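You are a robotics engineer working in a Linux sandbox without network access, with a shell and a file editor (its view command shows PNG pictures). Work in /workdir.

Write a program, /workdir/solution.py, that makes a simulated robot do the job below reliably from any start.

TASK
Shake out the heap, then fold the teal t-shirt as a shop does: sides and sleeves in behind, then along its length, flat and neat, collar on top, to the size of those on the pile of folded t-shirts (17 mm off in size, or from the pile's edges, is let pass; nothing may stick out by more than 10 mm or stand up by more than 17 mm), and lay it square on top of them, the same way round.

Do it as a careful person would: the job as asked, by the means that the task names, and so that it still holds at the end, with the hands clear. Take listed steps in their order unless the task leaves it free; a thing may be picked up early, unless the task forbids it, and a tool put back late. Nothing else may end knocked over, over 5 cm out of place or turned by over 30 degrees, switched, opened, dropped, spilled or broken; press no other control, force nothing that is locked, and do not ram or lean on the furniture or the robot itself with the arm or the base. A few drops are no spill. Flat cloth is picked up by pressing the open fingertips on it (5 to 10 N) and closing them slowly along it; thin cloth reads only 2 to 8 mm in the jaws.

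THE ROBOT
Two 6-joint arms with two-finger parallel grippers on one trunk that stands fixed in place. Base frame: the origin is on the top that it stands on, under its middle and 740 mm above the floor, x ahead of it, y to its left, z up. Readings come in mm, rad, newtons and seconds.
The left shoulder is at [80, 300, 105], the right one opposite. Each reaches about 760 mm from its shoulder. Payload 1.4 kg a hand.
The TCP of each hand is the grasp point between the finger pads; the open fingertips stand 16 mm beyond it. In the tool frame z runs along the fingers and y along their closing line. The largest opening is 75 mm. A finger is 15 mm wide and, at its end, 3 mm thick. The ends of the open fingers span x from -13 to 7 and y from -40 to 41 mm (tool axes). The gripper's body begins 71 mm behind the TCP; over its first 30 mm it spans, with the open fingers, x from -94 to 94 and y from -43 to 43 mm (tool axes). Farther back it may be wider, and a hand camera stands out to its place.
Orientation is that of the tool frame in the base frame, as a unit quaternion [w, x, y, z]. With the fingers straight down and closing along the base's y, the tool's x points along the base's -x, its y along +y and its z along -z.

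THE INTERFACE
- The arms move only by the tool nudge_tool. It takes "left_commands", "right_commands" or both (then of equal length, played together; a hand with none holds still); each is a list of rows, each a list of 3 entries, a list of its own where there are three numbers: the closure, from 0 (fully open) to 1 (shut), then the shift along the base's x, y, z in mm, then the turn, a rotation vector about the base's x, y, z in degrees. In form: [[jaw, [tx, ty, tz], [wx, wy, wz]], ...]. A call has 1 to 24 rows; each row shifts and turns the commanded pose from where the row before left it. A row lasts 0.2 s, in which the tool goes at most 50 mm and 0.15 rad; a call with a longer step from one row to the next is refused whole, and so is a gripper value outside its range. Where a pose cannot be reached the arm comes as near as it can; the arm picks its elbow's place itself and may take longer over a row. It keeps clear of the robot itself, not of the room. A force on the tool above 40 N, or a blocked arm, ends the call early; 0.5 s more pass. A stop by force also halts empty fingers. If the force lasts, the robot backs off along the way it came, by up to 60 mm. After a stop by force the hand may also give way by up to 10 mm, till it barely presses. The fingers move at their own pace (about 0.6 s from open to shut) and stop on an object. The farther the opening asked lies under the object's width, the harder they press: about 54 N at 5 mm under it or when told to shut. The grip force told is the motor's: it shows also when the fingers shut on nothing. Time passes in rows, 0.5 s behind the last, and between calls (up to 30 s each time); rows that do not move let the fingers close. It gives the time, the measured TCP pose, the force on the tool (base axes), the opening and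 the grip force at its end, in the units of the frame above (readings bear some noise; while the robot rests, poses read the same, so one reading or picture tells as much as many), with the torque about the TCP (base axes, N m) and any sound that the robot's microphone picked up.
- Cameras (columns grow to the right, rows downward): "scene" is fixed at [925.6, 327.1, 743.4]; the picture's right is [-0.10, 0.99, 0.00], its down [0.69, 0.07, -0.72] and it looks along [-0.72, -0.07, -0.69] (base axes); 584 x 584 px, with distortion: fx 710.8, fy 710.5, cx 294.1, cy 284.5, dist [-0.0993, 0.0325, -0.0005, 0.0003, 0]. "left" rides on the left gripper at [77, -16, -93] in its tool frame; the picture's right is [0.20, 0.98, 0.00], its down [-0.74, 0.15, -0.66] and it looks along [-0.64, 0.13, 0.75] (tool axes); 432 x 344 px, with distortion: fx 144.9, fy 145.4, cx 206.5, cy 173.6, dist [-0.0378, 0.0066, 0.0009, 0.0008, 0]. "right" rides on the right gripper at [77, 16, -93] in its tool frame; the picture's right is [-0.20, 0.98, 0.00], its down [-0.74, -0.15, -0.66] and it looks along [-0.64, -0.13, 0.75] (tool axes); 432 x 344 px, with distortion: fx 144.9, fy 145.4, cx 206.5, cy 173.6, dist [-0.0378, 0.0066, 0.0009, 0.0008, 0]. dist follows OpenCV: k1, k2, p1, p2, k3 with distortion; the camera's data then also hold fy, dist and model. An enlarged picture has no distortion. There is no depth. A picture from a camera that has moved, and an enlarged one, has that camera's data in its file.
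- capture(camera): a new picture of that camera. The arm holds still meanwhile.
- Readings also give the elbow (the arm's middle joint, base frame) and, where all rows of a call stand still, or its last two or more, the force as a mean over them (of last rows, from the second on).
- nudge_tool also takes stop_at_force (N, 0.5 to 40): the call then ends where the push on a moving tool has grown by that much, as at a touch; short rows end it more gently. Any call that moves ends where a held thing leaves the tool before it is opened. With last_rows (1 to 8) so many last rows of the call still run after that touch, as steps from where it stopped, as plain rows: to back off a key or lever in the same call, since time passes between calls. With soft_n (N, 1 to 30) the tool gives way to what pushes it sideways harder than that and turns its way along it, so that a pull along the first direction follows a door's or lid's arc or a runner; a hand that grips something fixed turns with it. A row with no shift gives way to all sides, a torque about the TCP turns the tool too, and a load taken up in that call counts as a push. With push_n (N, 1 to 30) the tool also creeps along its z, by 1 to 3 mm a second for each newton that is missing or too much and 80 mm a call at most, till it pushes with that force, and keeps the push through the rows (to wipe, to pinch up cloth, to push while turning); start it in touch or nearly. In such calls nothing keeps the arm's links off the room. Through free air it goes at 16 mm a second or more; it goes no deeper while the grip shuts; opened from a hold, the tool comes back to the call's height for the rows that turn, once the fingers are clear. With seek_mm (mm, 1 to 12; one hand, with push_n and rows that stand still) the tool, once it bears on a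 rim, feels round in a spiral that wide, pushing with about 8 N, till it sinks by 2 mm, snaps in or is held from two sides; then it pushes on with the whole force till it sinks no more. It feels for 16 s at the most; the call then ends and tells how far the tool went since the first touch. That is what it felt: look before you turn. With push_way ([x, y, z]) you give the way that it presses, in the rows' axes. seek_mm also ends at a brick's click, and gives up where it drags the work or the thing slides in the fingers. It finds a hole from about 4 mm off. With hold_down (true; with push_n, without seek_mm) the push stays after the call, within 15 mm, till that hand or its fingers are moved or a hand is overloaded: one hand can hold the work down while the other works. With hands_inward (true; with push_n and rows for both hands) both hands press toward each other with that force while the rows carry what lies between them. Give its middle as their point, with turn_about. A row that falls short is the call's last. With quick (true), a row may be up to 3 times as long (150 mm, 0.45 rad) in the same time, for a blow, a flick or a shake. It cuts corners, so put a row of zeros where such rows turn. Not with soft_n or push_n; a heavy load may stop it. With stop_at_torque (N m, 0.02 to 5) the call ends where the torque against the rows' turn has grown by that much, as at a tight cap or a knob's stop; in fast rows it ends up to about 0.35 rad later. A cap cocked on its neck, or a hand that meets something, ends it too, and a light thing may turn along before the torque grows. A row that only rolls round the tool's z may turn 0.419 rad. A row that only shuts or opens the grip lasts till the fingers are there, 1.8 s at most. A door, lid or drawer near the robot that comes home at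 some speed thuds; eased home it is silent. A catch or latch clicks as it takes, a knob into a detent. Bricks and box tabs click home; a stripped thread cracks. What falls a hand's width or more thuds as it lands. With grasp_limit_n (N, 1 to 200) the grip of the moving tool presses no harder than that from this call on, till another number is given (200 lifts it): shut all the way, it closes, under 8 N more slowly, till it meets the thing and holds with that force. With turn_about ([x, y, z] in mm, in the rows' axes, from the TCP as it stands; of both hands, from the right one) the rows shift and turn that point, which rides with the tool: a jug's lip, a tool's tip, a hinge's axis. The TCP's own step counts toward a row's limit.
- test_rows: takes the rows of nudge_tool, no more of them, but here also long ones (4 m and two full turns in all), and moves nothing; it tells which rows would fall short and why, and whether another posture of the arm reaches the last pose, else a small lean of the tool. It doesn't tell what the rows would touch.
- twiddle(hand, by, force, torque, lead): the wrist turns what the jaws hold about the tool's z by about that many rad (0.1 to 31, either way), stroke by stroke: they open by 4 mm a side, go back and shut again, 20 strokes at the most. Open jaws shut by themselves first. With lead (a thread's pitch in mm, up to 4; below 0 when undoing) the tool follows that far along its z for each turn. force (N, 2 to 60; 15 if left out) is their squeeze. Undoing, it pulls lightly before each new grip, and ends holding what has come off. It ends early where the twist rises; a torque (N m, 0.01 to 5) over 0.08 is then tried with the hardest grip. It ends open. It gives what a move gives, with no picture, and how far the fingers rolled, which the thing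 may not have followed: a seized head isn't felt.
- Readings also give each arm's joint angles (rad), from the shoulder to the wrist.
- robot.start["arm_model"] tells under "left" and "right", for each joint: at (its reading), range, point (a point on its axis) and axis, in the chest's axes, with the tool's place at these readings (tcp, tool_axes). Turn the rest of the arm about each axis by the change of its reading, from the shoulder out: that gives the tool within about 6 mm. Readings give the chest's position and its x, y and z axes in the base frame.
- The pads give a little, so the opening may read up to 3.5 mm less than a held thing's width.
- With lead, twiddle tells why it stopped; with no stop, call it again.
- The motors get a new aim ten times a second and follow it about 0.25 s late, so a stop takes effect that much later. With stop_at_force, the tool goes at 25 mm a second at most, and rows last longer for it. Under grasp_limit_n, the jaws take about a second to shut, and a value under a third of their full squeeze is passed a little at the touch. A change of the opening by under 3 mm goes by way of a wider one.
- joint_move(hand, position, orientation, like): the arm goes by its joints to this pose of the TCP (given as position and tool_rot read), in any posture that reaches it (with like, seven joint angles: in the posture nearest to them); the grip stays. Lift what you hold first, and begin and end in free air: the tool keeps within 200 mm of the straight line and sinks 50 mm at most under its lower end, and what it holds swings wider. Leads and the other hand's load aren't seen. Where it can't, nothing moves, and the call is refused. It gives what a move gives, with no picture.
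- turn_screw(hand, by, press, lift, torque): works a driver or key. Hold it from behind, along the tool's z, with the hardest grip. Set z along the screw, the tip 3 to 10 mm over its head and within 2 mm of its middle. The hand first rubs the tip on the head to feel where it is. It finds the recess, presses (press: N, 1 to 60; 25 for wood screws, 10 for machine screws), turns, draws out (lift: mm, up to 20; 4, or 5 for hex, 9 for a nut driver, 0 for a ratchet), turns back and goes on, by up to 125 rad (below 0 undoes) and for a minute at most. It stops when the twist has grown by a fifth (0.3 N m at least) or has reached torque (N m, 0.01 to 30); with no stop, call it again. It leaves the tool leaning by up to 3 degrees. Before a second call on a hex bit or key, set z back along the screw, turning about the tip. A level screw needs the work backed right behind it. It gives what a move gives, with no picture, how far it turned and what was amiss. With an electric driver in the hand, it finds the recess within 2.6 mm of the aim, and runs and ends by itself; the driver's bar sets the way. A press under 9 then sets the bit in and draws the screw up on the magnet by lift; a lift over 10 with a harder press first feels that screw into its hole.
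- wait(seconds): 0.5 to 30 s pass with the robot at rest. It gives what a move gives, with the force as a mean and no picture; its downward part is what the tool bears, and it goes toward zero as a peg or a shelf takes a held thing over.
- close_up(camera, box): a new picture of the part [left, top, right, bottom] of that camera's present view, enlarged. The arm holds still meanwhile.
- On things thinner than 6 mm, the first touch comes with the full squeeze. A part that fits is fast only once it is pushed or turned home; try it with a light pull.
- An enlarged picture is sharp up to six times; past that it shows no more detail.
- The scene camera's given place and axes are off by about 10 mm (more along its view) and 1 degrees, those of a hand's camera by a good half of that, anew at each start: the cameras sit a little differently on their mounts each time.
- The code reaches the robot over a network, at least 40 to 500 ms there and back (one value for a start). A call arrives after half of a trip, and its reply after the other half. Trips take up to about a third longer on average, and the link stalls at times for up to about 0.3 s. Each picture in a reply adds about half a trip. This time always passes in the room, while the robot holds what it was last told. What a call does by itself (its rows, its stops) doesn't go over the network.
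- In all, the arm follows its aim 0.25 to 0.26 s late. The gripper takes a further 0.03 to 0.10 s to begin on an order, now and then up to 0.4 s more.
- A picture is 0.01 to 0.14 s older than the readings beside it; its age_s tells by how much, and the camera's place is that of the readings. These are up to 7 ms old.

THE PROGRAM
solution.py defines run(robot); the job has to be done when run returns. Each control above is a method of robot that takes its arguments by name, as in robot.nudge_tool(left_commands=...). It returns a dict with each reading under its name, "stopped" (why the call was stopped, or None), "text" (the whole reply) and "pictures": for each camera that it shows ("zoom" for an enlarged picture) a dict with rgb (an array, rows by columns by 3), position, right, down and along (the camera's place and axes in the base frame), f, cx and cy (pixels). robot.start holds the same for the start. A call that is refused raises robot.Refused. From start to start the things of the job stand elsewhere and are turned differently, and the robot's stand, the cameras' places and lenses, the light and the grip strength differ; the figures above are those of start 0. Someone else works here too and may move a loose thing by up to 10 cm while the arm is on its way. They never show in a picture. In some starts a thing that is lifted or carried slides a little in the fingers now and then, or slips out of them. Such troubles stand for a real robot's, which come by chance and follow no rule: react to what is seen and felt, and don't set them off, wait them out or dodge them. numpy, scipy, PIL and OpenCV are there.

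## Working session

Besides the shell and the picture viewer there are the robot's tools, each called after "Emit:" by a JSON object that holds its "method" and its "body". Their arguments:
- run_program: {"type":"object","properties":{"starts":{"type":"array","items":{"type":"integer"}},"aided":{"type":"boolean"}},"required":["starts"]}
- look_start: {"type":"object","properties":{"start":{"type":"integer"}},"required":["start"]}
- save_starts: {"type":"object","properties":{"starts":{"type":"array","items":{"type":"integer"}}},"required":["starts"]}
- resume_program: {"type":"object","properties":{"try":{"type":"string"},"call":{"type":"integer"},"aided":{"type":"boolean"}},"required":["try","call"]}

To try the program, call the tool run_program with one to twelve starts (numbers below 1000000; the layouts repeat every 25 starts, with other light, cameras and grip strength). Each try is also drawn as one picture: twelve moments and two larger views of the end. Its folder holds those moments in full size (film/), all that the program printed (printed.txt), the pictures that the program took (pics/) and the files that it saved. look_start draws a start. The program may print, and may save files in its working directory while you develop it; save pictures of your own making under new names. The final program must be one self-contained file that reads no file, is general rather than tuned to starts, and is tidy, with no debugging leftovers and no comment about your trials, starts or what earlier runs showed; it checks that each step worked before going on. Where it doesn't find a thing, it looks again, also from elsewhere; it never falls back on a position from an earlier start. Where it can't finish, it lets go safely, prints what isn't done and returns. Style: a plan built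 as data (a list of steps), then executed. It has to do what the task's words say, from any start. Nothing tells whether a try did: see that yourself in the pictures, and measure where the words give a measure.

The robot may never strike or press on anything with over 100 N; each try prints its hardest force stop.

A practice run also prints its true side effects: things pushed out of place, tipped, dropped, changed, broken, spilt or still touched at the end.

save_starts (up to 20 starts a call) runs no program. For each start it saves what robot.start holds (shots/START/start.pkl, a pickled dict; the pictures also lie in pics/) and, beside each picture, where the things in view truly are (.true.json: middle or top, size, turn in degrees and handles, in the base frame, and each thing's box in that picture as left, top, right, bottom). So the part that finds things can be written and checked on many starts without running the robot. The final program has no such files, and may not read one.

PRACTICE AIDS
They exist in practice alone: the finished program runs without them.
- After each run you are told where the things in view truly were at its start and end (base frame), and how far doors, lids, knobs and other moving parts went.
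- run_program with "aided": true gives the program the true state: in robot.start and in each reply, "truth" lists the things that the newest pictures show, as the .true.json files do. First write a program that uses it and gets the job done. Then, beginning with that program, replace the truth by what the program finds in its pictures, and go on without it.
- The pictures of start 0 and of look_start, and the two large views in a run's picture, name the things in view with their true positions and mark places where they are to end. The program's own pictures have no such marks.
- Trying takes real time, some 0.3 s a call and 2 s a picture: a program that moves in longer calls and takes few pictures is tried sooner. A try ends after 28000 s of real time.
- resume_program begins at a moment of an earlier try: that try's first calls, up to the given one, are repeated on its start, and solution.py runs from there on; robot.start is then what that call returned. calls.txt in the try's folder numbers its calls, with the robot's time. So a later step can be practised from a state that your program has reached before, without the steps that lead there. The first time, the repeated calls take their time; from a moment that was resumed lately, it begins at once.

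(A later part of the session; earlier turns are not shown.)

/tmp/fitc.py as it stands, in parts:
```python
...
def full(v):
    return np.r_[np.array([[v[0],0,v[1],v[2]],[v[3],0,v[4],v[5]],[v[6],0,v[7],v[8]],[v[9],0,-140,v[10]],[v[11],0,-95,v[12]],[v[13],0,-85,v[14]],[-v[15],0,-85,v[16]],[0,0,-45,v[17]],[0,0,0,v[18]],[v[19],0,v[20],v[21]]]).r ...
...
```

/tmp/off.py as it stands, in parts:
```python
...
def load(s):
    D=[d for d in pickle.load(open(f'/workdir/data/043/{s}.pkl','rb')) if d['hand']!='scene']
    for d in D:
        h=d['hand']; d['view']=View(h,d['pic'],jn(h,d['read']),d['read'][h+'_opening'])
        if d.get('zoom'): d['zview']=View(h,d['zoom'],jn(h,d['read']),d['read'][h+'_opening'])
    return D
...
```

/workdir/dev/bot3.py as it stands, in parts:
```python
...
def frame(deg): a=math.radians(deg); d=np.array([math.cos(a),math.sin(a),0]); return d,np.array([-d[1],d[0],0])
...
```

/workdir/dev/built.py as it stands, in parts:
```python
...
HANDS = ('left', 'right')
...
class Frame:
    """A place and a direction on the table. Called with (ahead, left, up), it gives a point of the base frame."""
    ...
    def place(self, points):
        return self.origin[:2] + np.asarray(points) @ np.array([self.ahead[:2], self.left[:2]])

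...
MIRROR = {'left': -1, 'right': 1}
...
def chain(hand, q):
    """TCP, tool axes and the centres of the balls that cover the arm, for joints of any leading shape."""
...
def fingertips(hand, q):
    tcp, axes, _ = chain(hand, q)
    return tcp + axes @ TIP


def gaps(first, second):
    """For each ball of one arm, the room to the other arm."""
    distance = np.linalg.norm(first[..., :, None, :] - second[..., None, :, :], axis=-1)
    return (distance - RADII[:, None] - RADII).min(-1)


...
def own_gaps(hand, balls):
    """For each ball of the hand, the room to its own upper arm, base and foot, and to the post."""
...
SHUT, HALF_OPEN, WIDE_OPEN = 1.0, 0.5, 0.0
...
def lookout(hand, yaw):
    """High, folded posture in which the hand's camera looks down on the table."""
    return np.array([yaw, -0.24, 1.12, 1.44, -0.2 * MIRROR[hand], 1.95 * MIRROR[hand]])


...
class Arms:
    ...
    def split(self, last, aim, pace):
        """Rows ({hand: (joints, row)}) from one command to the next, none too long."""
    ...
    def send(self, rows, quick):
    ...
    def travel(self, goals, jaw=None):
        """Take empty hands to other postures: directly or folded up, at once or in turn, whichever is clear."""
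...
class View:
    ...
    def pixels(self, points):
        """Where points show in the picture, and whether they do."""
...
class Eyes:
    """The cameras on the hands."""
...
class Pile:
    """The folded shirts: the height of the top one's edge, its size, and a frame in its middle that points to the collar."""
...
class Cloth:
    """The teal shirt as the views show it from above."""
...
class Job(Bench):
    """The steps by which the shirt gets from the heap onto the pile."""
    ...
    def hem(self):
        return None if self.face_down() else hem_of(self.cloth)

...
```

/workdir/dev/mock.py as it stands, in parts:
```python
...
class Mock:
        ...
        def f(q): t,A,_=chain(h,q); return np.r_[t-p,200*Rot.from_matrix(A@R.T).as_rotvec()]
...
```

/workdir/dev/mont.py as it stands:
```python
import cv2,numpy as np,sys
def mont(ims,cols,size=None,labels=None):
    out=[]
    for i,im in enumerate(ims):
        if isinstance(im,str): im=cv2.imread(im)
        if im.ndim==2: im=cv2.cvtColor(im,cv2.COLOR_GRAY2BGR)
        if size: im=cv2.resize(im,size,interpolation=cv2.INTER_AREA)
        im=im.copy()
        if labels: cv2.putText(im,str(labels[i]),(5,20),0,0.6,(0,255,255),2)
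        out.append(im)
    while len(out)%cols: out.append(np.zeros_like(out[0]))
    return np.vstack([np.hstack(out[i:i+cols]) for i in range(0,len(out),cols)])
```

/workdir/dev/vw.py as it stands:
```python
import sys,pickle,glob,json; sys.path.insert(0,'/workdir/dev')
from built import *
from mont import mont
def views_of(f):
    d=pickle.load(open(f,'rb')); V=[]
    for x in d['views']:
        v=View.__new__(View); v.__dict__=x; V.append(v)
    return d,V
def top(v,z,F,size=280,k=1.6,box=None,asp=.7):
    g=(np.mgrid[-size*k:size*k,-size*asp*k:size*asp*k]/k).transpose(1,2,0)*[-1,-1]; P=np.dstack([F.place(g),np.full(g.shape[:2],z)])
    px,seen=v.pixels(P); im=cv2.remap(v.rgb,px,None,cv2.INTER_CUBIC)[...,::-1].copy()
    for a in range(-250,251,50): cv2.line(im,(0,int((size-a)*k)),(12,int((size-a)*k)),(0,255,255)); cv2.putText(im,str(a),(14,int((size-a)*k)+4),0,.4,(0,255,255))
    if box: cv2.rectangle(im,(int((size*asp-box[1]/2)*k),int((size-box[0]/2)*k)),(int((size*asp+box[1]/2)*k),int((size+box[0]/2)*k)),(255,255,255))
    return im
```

```bash
cd /workdir/dev; cat > /tmp/res.py <<'E'
import sys,glob,json,pickle; sys.path.insert(0,'/workdir/dev')
from vw import *
run=sys.argv[1]; ims=[]; lab=[]
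for s in sys.argv[2].split(','):
    D=f'/workdir/data/{run}/{s}/'; fp=sorted(glob.glob(D+'k*_pile.pkl'))[-1]; d,V_=views_of(fp); e=Eyes.__new__(Eyes); e.wood=d['wood']; P=Pile(e,V_,32)
    fs=sorted(glob.glob(D+'k*_cloth.pkl')); after=[f for f in fs if f>fp][0]
    ims.append(top(V_[1],36,P.frame,140,1.6,(229,189),.9)); lab.append(s+' pile')
    for v in views_of(after)[1]: ims.append(top(v,62,P.frame,140,1.6,(229,189),.9)); lab.append(s+' '+v.hand)
cv2.imwrite('/workdir/dev/m1.png',mont(ims,3,None,lab))
E
python /tmp/res.py 050 5,9,15
```

```text
(no output)
```

View /workdir/dev/m1.png

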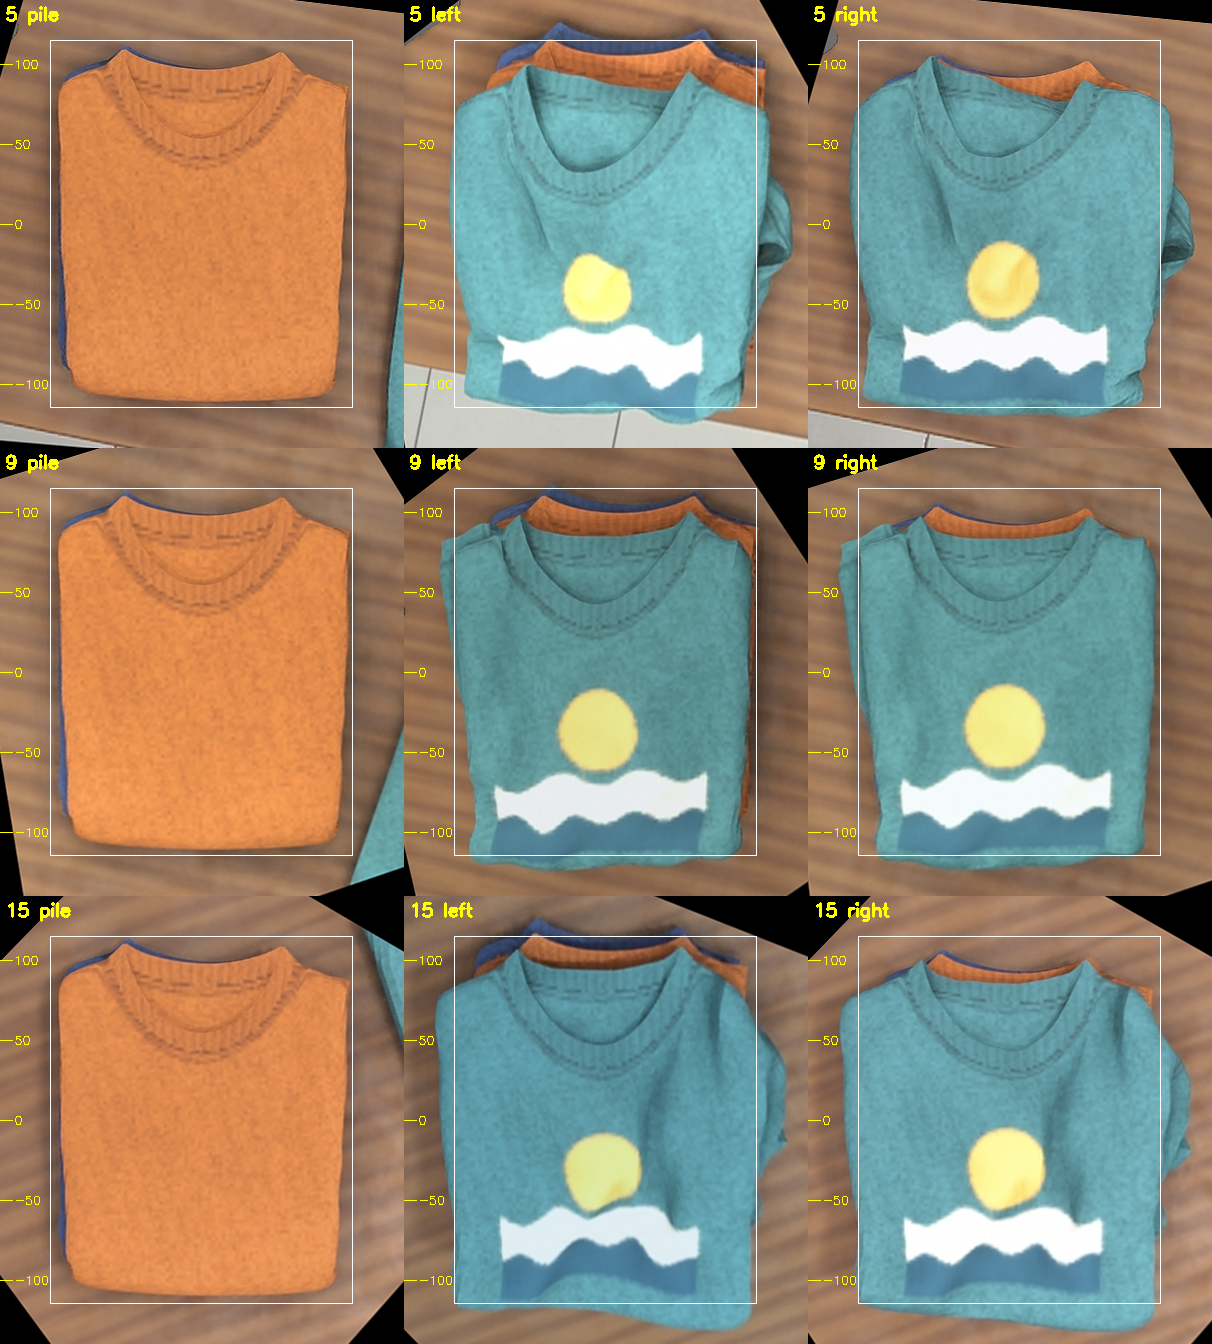

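```bash
cd /workdir/dev; cat > /tmp/st.py <<'E'
import sys,glob,json,pickle; sys.path.insert(0,'/workdir/dev')
from vw import *
def sweep(V_,F,zs,k=1,size=140):
    g=(np.mgrid[-size*k:size*k,-size*k:size*k]/k).transpose(1,2,0)*[-1,-1]; S=[]
    G=[cv2.cvtColor(v.rgb,cv2.COLOR_RGB2GRAY).astype(np.float32) for v in V_]
    for z in zs:
        P=np.dstack([F.place(g),np.full(g.shape[:2],z)]); I=[]
        for v,gr in zip(V_,G):
            a=cv2.remap(cv2.GaussianBlur(gr,(0,0),.7),v.pixels(P)[0],None,cv2.INTER_LINEAR); a=cv2.GaussianBlur(a,(0,0),.8)-cv2.GaussianBlur(a,(0,0),3); I.append(a/np.sqrt(cv2.GaussianBlur(a*a,(0,0),3)+.05))
        S.append(cv2.GaussianBlur(I[0]*I[1],(0,0),5))
    S=np.array(S); return np.array(zs)[S.argmax(0)],S.max(0)
if __name__=='__main__':
  run=sys.argv[1]; ims=[]; lab=[]
  for s in sys.argv[2].split(','):
    D=f'/workdir/data/{run}/{s}/'; fp=sorted(glob.glob(D+'k*_pile.pkl'))[-1]; d,V_=views_of(fp); e=Eyes.__new__(Eyes); e.wood=d['wood']; P=Pile(e,V_,32)
    fs=sorted(glob.glob(D+'k*_cloth.pkl')); after=[f for f in fs if f>fp][0]
    for nm,W in(('pile',V_),('teal',views_of(after)[1])):
        z,c=sweep(W,P.frame,np.arange(20,100,1.)); im=cv2.applyColorMap(((z-30)*4).clip(0,255).astype(np.uint8),cv2.COLORMAP_JET); im[c<.15]=0; m=z[60:230,75:205][c[60:230,75:205]>.15]
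        ims.append(cv2.resize(im,None,fx=1.5,fy=1.5)); lab.append(f'{s} {nm} {np.percentile(m,[5,50,95,99.5]).round()}'); print(lab[-1],np.median(c[60:230,75:205]).round(2),W[0].rgb.shape)
  cv2.imwrite('/workdir/dev/m1.png',mont(ims,4,None,lab))
E
python /tmp/st.py 050 5,9,15
```

```text
5 pile [27. 33. 38. 75.] 0.47 (343, 432, 3)
5 teal [37. 74. 91. 98.] 0.43 (343, 432, 3)
9 pile [20. 86. 99. 99.] 0.23 (343, 432, 3)
9 teal [61. 70. 77. 85.] 0.72 (343, 432, 3)
15 pile [28. 33. 36. 38.] 0.76 (343, 432, 3)
15 teal [42. 62. 73. 80.] 0.75 (343, 432, 3)
```

View /workdir/dev/m1.png

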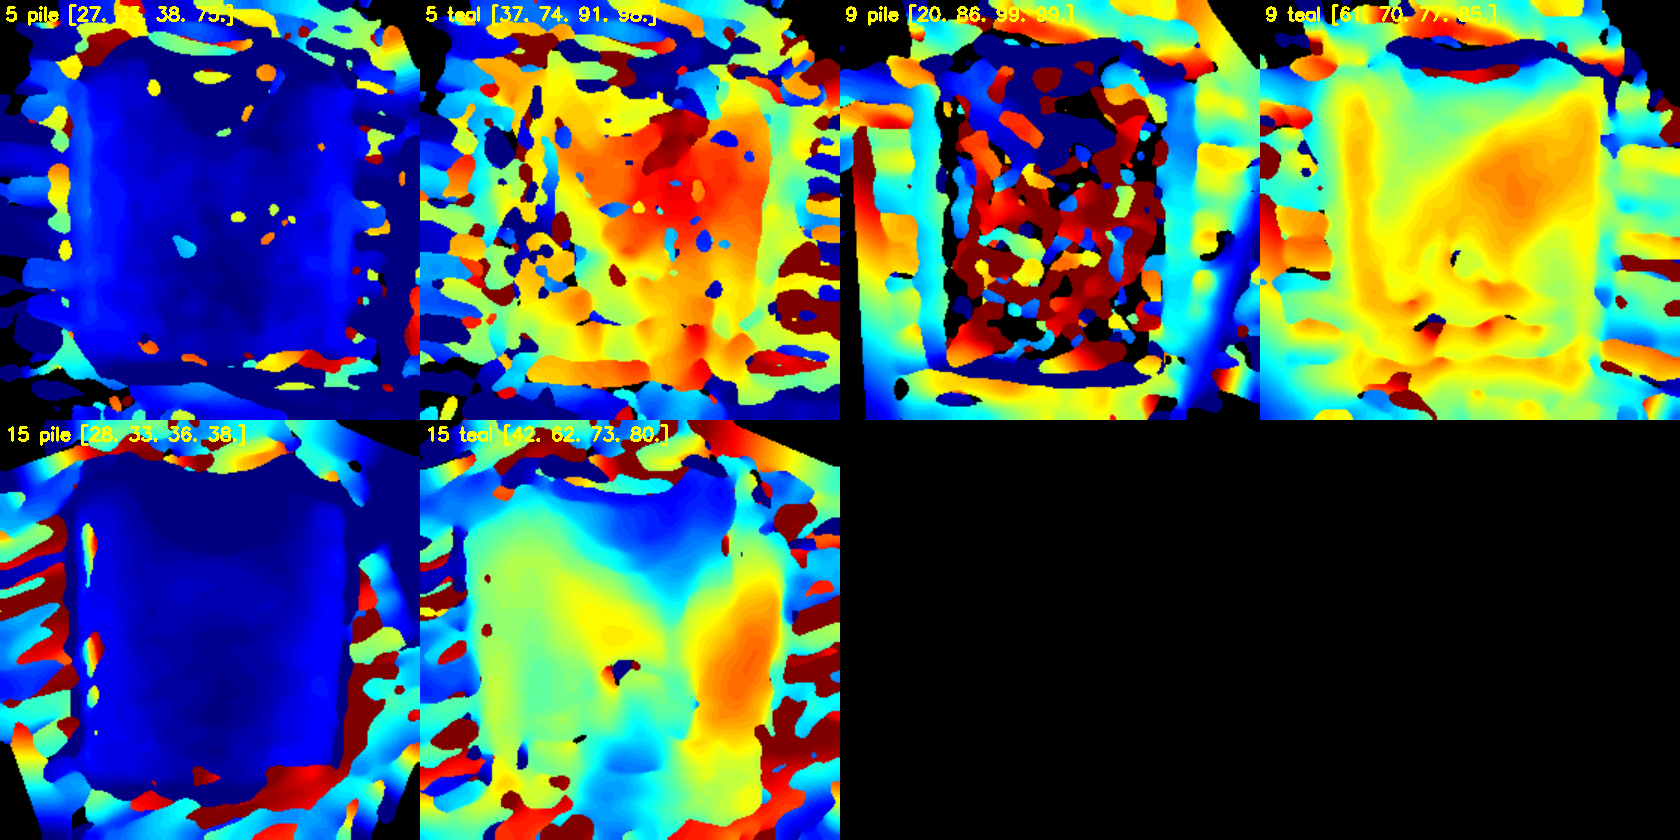

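```bash
cd /workdir/dev; cat > replay.py <<'E'
# plans one step from a saved state with the mock robot
import sys,pickle,os,glob; sys.path.insert(0,'/workdir/dev')
from mock import *
from vw import views_of
os.makedirs('/tmp/mock_start8',exist_ok=True); os.chdir('/tmp/mock_start8')
class Stop(Exception): pass
def state(run,s,k):
    d=pickle.load(open(f'/workdir/data/{run}/{s}/k001_survey.pkl','rb')); m=Mock([lambda:None]); j=Job(m); j.top=d['top']; P=Pile.__new__(Pile); P.__dict__.update(d['pile'])
    if not hasattr(P.frame,'ahead'): P.frame=Frame(*P.frame)
    j.pile=j.planner.pile=P; j.side=1 if P.frame.origin[1]<0 else -1
    c,V_=views_of(f'/workdir/data/{run}/{s}/k{k:03d}_cloth.pkl'); j.eyes.wood=c['wood']; j.cloth=Cloth(j.eyes,V_,c['height']); j.truth=c['truth']
    j.check_unmoved=lambda p:None; j.find_pile=lambda:j.pile
    def stop(*a): raise Stop
    j.find_cloth=stop; B.glance=B.mark=B.scene_zoom=lambda *a,**k:None
    j.arms.travel({h:lookout(h,-.1*MIRROR[h]) for h in HANDS},SHUT); j.rows=[]; send=j.arms.send
    def spy(rows,quick): j.rows.append(rows); send(rows,quick)
    j.arms.send=spy
    return j
def act(f,*a):
    try: f(*a)
    except Stop: pass
if __name__=='__main__':
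    j=state('050',22,7); V.update(hem_grip=0); act(j.spread_from_hem,j.hem())
    for rows in j.rows[-5:-2]:
        print()
        for r in rows:
            Q={h:r[h][0] for h in r}; b={h:chain(h,Q[h])[2] for h in Q}
            print(*[f'{h[0]} {Q[h].round(2)} {fingertips(h,Q[h]).round()} own {own_gaps(h,b[h]).min():.0f}' for h in Q],'gap',round(gaps(*b.values()).min()))
E
python replay.py | tail -42; grep -n 'stance\|place' /workdir/data/050/22/log.txt
```

```text
l [ 0.27 -0.34  0.95  1.44 -0.15 -0.92] [296. 358. 445.] own 143 r [ 1.78  0.57  0.54  1.13  1.46 -1.37] [161. 121. 451.] own -26 gap 35
l [ 0.25 -0.37  0.97  1.44 -0.2  -0.92] [287. 359. 445.] own 143 r [ 1.8   0.57  0.54  1.18  1.45 -1.44] [153. 125. 449.] own -24 gap 33
l [ 0.23 -0.4   1.    1.44 -0.25 -0.92] [277. 361. 445.] own 143 r [ 1.82  0.58  0.54  1.24  1.44 -1.51] [144. 128. 447.] own -22 gap 33
l [ 0.21 -0.43  1.02  1.44 -0.3  -0.93] [268. 364. 445.] own 143 r [ 1.84  0.58  0.54  1.29  1.44 -1.59] [135. 132. 445.] own -19 gap 29

l [ 0.03 -0.45  1.11  1.4  -0.49 -0.87] [273. 364. 431.] own 144 r [ 1.82  0.63  0.58  1.44  1.43 -1.49] [139. 139. 411.] own -1 gap 21
l [-0.02 -0.45  1.15  1.4  -0.54 -0.85] [277. 361. 420.] own 144 r [ 1.82  0.6   0.62  1.45  1.42 -1.37] [145. 131. 408.] own -5 gap 31
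l [-0.08 -0.45  1.19  1.4  -0.59 -0.83] [280. 359. 410.] own 144 r [ 1.81  0.57  0.66  1.45  1.42 -1.24] [150. 122. 404.] own -10 gap 41
l [-0.11 -0.42  1.21  1.4  -0.63 -0.87] [292. 354. 399.] own 144 r [ 1.79  0.57  0.68  1.45  1.42 -1.1 ] [157. 117. 397.] own -9 gap 40
l [-0.15 -0.39  1.23  1.4  -0.66 -0.9 ] [303. 349. 388.] own 144 r [ 1.78  0.56  0.7   1.45  1.42 -0.96] [164. 111. 388.] own -9 gap 40
l [-0.18 -0.35  1.26  1.4  -0.66 -0.92] [317. 340. 371.] own 144 r [ 1.75  0.54  0.79  1.45  1.43 -0.79] [176. 102. 373.] own -7 gap 38
l [-0.21 -0.3   1.28  1.4  -0.68 -0.94] [331. 332. 354.] own 144 r [ 1.71  0.52  0.87  1.45  1.44 -0.64] [189.  92. 357.] own -4 gap 39
l [-0.23 -0.25  1.3   1.39 -0.69 -0.96] [345. 323. 337.] own 144 r [ 1.68  0.5   0.96  1.44  1.42 -0.58] [203.  84. 339.] own 1 gap 43
l [-0.27 -0.19  1.31  1.39 -0.73 -0.99] [359. 315. 320.] own 144 r [ 1.64  0.48  1.04  1.44  1.41 -0.49] [217.  74. 323.] own 7 gap 49
l [-0.31 -0.12  1.32  1.39 -0.78 -1.04] [372. 306. 303.] own 144 r [ 1.61  0.47  1.12  1.42  1.41 -0.46] [230.  64. 307.] own 14 gap 50
l [-0.35 -0.05  1.33  1.4  -0.83 -1.09] [385. 298. 285.] own 144 r [ 1.57  0.47  1.2   1.41  1.41 -0.47] [242.  55. 290.] own 22 gap 46
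l [-0.36 -0.01  1.33  1.4  -0.85 -1.11] [392. 294. 278.] own 144 r [ 1.55  0.45  1.19  1.41  1.33 -0.52] [249.  52. 285.] own 24 gap 46
l [-0.37  0.02  1.33  1.4  -0.87 -1.13] [399. 290. 270.] own 144 r [ 1.53  0.44  1.18  1.4   1.24 -0.57] [255.  49. 279.] own 26 gap 45
l [-0.37  0.03  1.32  1.4  -0.87 -1.14] [401. 288. 269.] own 144 r [ 1.49  0.37  1.23  1.32  1.11 -0.62] [263.  40. 268.] own 25 gap 52
l [-0.38  0.04  1.31  1.4  -0.88 -1.15] [404. 287. 268.] own 144 r [ 1.45  0.29  1.29  1.25  0.98 -0.67] [269.  34. 259.] own 26 gap 57
l [-0.38  0.05  1.31  1.4  -0.88 -1.15] [406. 286. 266.] own 144 r [ 1.41  0.22  1.34  1.17  0.85 -0.72] [272.  31. 252.] own 31 gap 68
l [-0.38  0.07  1.3   1.4  -0.89 -1.16] [408. 285. 265.] own 144 r [ 1.37  0.15  1.4   1.09  0.71 -0.76] [273.  31. 249.] own 37 gap 83
l [-0.38  0.08  1.3   1.4  -0.89 -1.16] [411. 283. 264.] own 144 r [ 1.33  0.08  1.45  1.02  0.58 -0.81] [273.  34. 249.] own 46 gap 96
l [-0.39  0.09  1.29  1.4  -0.89 -1.17] [413. 282. 263.] own 144 r [ 1.29  0.01  1.5   0.94  0.45 -0.86] [271.  38. 253.] own 56 gap 97
l [-0.39  0.1   1.28  1.4  -0.9  -1.18] [415. 281. 261.] own 144 r [ 1.25 -0.07  1.56  0.86  0.32 -0.9 ] [268.  42. 262.] own 68 gap 99
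l [-0.39  0.14  1.27  1.4  -0.9  -1.19] [423. 276. 253.] own 144 r [ 1.18 -0.11  1.64  0.79  0.2  -0.92] [276.  38. 253.] own 85 gap 99
l [-0.4   0.18  1.26  1.4  -0.91 -1.2 ] [430. 272. 244.] own 144 r [ 1.11 -0.16  1.72  0.72  0.09 -0.94] [283.  33. 246.] own 102 gap 100
l [-0.41  0.26  1.23  1.4  -0.91 -1.22] [444. 264. 227.] own 144 r [ 1.03 -0.18  1.81  0.64  0.   -0.97] [297.  25. 229.] own 120 gap 100
l [-0.41  0.34  1.19  1.4  -0.92 -1.24] [458. 255. 210.] own 144 r [ 0.97 -0.19  1.88  0.58 -0.05 -1.01] [311.  17. 213.] own 134 gap 100

l [-0.42  0.41  1.15  1.38 -0.92 -1.25] [473. 246. 193.] own 144 r [ 0.91 -0.19  1.95  0.51 -0.1  -1.05] [325.   9. 196.] own 149 gap 100
l [-0.42  0.48  1.12  1.36 -0.92 -1.26] [488. 238. 177.] own 144 r [ 0.85 -0.16  2.    0.45 -0.15 -1.08] [340.   2. 171.] own 153 gap 96
l [-0.43  0.54  1.09  1.33 -0.92 -1.27] [502. 230. 160.] own 145 r [ 0.79 -0.14  2.05  0.39 -0.19 -1.12] [355.  -7. 151.] own 151 gap 95
l [-0.43  0.61  1.06  1.3  -0.92 -1.28] [516. 222. 143.] own 145 r [ 0.74 -0.11  2.1   0.32 -0.23 -1.16] [369. -15. 135.] own 149 gap 95
l [-0.44  0.67  1.01  1.27 -0.92 -1.28] [530. 213. 126.] own 145 r [ 0.68 -0.08  2.13  0.26 -0.27 -1.2 ] [382. -24. 118.] own 146 gap 96
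l [-0.44  0.74  0.96  1.25 -0.92 -1.28] [543. 205. 109.] own 146 r [ 0.63 -0.03  2.16  0.21 -0.31 -1.23] [396. -32. 102.] own 144 gap 96
l [-0.44  0.82  0.91  1.22 -0.92 -1.29] [557. 197.  92.] own 146 r [ 0.58  0.01  2.18  0.15 -0.35 -1.27] [410. -41.  85.] own 142 gap 96
l [-0.44  0.89  0.84  1.2  -0.92 -1.29] [571. 189.  76.] own 146 r [ 0.54  0.07  2.19  0.09 -0.38 -1.3 ] [424. -49.  68.] own 141 gap 97
l [-0.4   0.95  0.75  1.2  -0.79 -1.25] [585. 185.  57.] own 146 r [ 0.49  0.13  2.2   0.04 -0.41 -1.33] [437. -58.  52.] own 141 gap 100
l [-0.38  1.02  0.65  1.19 -0.69 -1.24] [599. 177.  41.] own 146 r [ 0.44  0.24  2.03  0.22 -0.46 -1.35] [454. -65.  41.] own 154 gap 98
l [-0.38  1.11  0.56  1.18 -0.69 -1.26] [613. 167.  24.] own 146 r [ 0.39  0.34  1.92  0.31 -0.53 -1.37] [468. -74.  25.] own 155 gap 96
l [-0.39  1.15  0.55  1.11 -0.68 -1.29] [628. 157.   8.] own 147 r [ 0.35  0.42  1.87  0.32 -0.56 -1.41] [482. -82.   8.] own 154 gap 94
14:  place 420,440 80 cost 2
15:  stance 61 ['l yaw -6 tilt 30 lean 0']
37:  place 230,270 150 cost 87
38:  stance 40 ['l yaw 71 tilt 30 lean 0', 'r yaw 71 tilt 19 lean 0']
61:  place 230,270 150 cost 84
62:  stance 27 ['l yaw 93 tilt 30 lean 0', 'r yaw 93 tilt 30 lean 0']
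86:  place 550,40 -30 cost 244
87:  stance 82 ['l yaw 52 tilt 30 lean 0', 'r yaw 52 tilt 19 lean 0']
113:  place 420,440 80 cost 2
114:  stance 68 ['l yaw -46 tilt 30 lean -0']
```

```bash
cd /workdir/dev; ls; wc -l src/*.py hooks.py x_var.py; cat x_var.py hooks.py build.py
```

```text
__pycache__
arm.py
bot2.py
bot3.py
bot4.py
build.py
built.py
exp_final1.py
fitcol.py
geo.py
hooks.py
jerr.py
kin.py
lg.sh
m1.png
m2.png
manh.py
mock.py
mont.py
rect.py
replay.py
see.py
src
src_048
srect.py
survey_search.py
t1.py
tops.py
two.sh
vw.py
x_aided.py
x_final.py
x_probe.py
x_probe2.py
x_probe3.py
x_var.py
  257 src/a_model.py
  175 src/b_arms.py
  221 src/c_eyes.py
  120 src/d_things.py
   64 src/e_shirt.py
  164 src/f_bench.py
  243 src/g_job.py
   42 src/h_run.py
   60 hooks.py
    9 x_var.py
 1355 total
_S=[2,5,9,11,13,14,15,16,18,19,22,23]; _i=_S.index(_START) if _START in _S else _START
V.update(hem_grip=_i%2,collar=(4,-3,-10)[_i%3],hem=2,rise=(90,110)[_i//2%2],crease=0,half=(48,60)[_i//6%2])
_run=run
def run(robot):
    trace('VARIANT',V)
    try: _run(robot)
    except Exception:
        import traceback; trace('CRASH',traceback.format_exc())
    trace('END min',round((_time.time()-_T0)/60))
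import time as _time, pickle as _pickle, os as _os, inspect as _inspect
np.set_printoptions(linewidth=220, suppress=True)
_T=[_time.time()]; _LOG=[]; _N=[0]
def trace(*a):
    with open('log.txt','a') as f: print(*a,file=f)
def _f(v): return ','.join(str(int(round(x))) for x in v)
def trace_move(arms,rows):
    r=arms.reply; who=[f.function for f in _inspect.stack(0)[3:5]]; now=_time.time()
    extra=[l for l in r['text'].split('\n') if l and not any(l.startswith(x) for x in('left_','right_','time_s','chest','left joints','right joints','hardest','stops so','stopped'))]
    msg=f"  {who[1]}.{who[0]} t={r['time_s']} r{now-_T[0]:.0f}"; _T[0]=now
    for h in rows[0]:
        p=fingertips(h,arms.measured(h)); msg+=f" | {h[0]} {_f(p)} e {_f(p-fingertips(h,rows[-1][h][0]+arms.offset[h]) if np.abs(rows[-1][h][0]+arms.offset[h]-arms.joints[h]).max()>.3 else p-arms.tip(h))} F {_f(r[h+'_force'])} op {r[h+'_opening']}"
    if len(rows[0])==2: msg+=f" gap {gaps(*[chain(h,arms.measured(h))[2] for h in HANDS]).min():.0f}"
    trace(msg,r['stopped'] or '',extra or '')
def describe(Q,hands=HANDS):
    out=[]
    for h in hands:
        R=chain(h,Q[h])[1]; y=ridge_of(R); out.append(f"{h[0]} yaw {y:.0f} tilt {math.degrees(math.atan2(R[:,2]@heading(y),-R[2,2])):.0f} lean {math.degrees(math.asin(R[2,1])):.0f}")
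    return out
def keep(name,**things):
    _N[0]+=1; _pickle.dump(things,open(f'k{_N[0]:03d}_{name}.pkl','wb'))
def truth_of(robot,camera='scene'):
    r=robot.capture(camera=camera); return next((t for t in r.get('truth') or [] if 'teal' in t['name']),None)
def scene_zoom(robot,points):
    import sys; sys.path.insert(0,'/workdir/dev'); from geo import project
    d=_pickle.load(open('/workdir/shots/%d/start.pkl'%int(_os.getcwd().split('start')[-1]),'rb'))['pictures']['scene']; uv=project(d,np.array(points,float)); H,W=d['rgb'].shape[:2]; lo=np.clip(uv.min(0),0,[W-60,H-60]); hi=np.clip(uv.max(0),lo+50,[W,H])
    r=robot.close_up(camera='scene',box=[int(v) for v in(*lo,*hi)]); t=next((t for t in r.get('truth') or [] if 'teal' in t['name']),None)
    if t: trace('    ',str([t['own_corners'],t['neck'],t['corners']]).replace('.0','').replace(' ',''),t['lies_open'],t['top_z'])
def record(bench,views,height):
    c=bench.cloth; t=truth_of(bench.arms.robot,views[0].hand) if AIDED[0] else None
    for v in views: v.__class__=View
    keep('cloth',views=[v.__dict__ for v in views],wood=bench.eyes.wood,height=height,truth=t,outline=c.outline,print=c.print,time=bench.arms.reply['time_s'])
    im=np.zeros(MAP.shape[:2]+(3,),np.float32); n=np.zeros(MAP.shape[:2])
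    for v in views:
        tone,seen=v.from_above(height); w=seen/(np.linalg.norm(MAP-v.position[:2],axis=-1)**2+200**2)**4*1e20; im+=np.exp(tone-bench.eyes.wood[v.hand]+np.log([150,112,86]))*w[...,None]; n+=w
    im=np.clip(im/(n[...,None]+1e-9)-8,0,255).astype(np.uint8); _TOP[:]=[im]
    for p in (t['own_corners']+[t['neck']] if t else []): cv2.circle(im,tuple(to_cells(p).astype(int).tolist()),2,(255,0,0),-1)
    save_top()
    trace(f'SEEN k{_N[0]:03d} area {c.area:.0f} mid {_f(c.middle)} print {None if c.print is None else _f(c.print)}',t and (str([t['own_corners'],t['neck']]).replace('.0','').replace(' ',''),t['lies_open'],t['top_z']) or '')
def save_top(): cv2.imwrite(f'top{_N[0]:03d}.png',np.ascontiguousarray(_TOP[0].transpose(1,0,2)[70:420,170:620,::-1]))
def mark(points,colour=(255,0,255),line=False):
    if not _TOP: return
    P=to_cells(np.array([np.asarray(p)[:2] for p in points])).round().astype(np.int32)
    if line: cv2.polylines(_TOP[0],[P],True,colour,1)
    else:
        for p in P: cv2.circle(_TOP[0],tuple(p.tolist()),4,colour,1)
    save_top()
_TOP=[]; AIDED=[True]
def glance(b):
    r=b.arms.robot.capture(camera='scene'); t=next((t for t in r.get('truth') or [] if 'teal' in t['name']),None)
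    keep('glance',pic=r['pictures']['scene'],tips={h:b.arms.tip(h) for h in HANDS},truth=t)
    if r['pictures']['scene'] is not None: cv2.imwrite(f'gl{_N[0]:03d}.jpg',r['pictures']['scene']['rgb'][...,::-1])
    if t: trace(f'     gl{_N[0]:03d}',str([t['own_corners'],t['neck']]).replace('.0','').replace(' ',''),t['lies_open'],t['top_z'])
    b.glanced=t; b.scene=r['pictures']['scene']
_T0=_time.time(); _START=int(_os.getcwd().split('start')[-1]) if 'start' in _os.getcwd() else 0; V={}; CAP=[45,58]
def out_of_time(taken,index):
    m=(_time.time()-_T0)/60; return m>CAP[1] or (index<3 and m>CAP[0]-8*(2-index)) or (5 in taken and index<3)
def final_look(job):
    scene_zoom(job.arms.robot,[job.pile.frame(i,j,z) for i in(-140,140) for j in(-130,130) for z in(0,90)])
    r=job.arms.robot.capture(camera='scene'); keep('truth',truth=r.get('truth'))
# build.py [final] [extra files]: concatenates src/*.py into solution.py
import sys,glob
final='final' in sys.argv; extra=[a for a in sys.argv[1:] if a!='final']
parts=[open(f).read() for f in sorted(glob.glob('/workdir/dev/src/*.py'))]
if final: text='\n\n'.join(''.join(l for l in p.splitlines(True) if not l.rstrip().endswith('#dev')) for p in parts)
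else: text='\n\n'.join([parts[0],open('/workdir/dev/hooks.py').read()]+parts[1:]+[open(f).read() for f in extra])
open('/workdir/solution.py','w').write(text); open('/workdir/dev/built.py','w').write(text)
```

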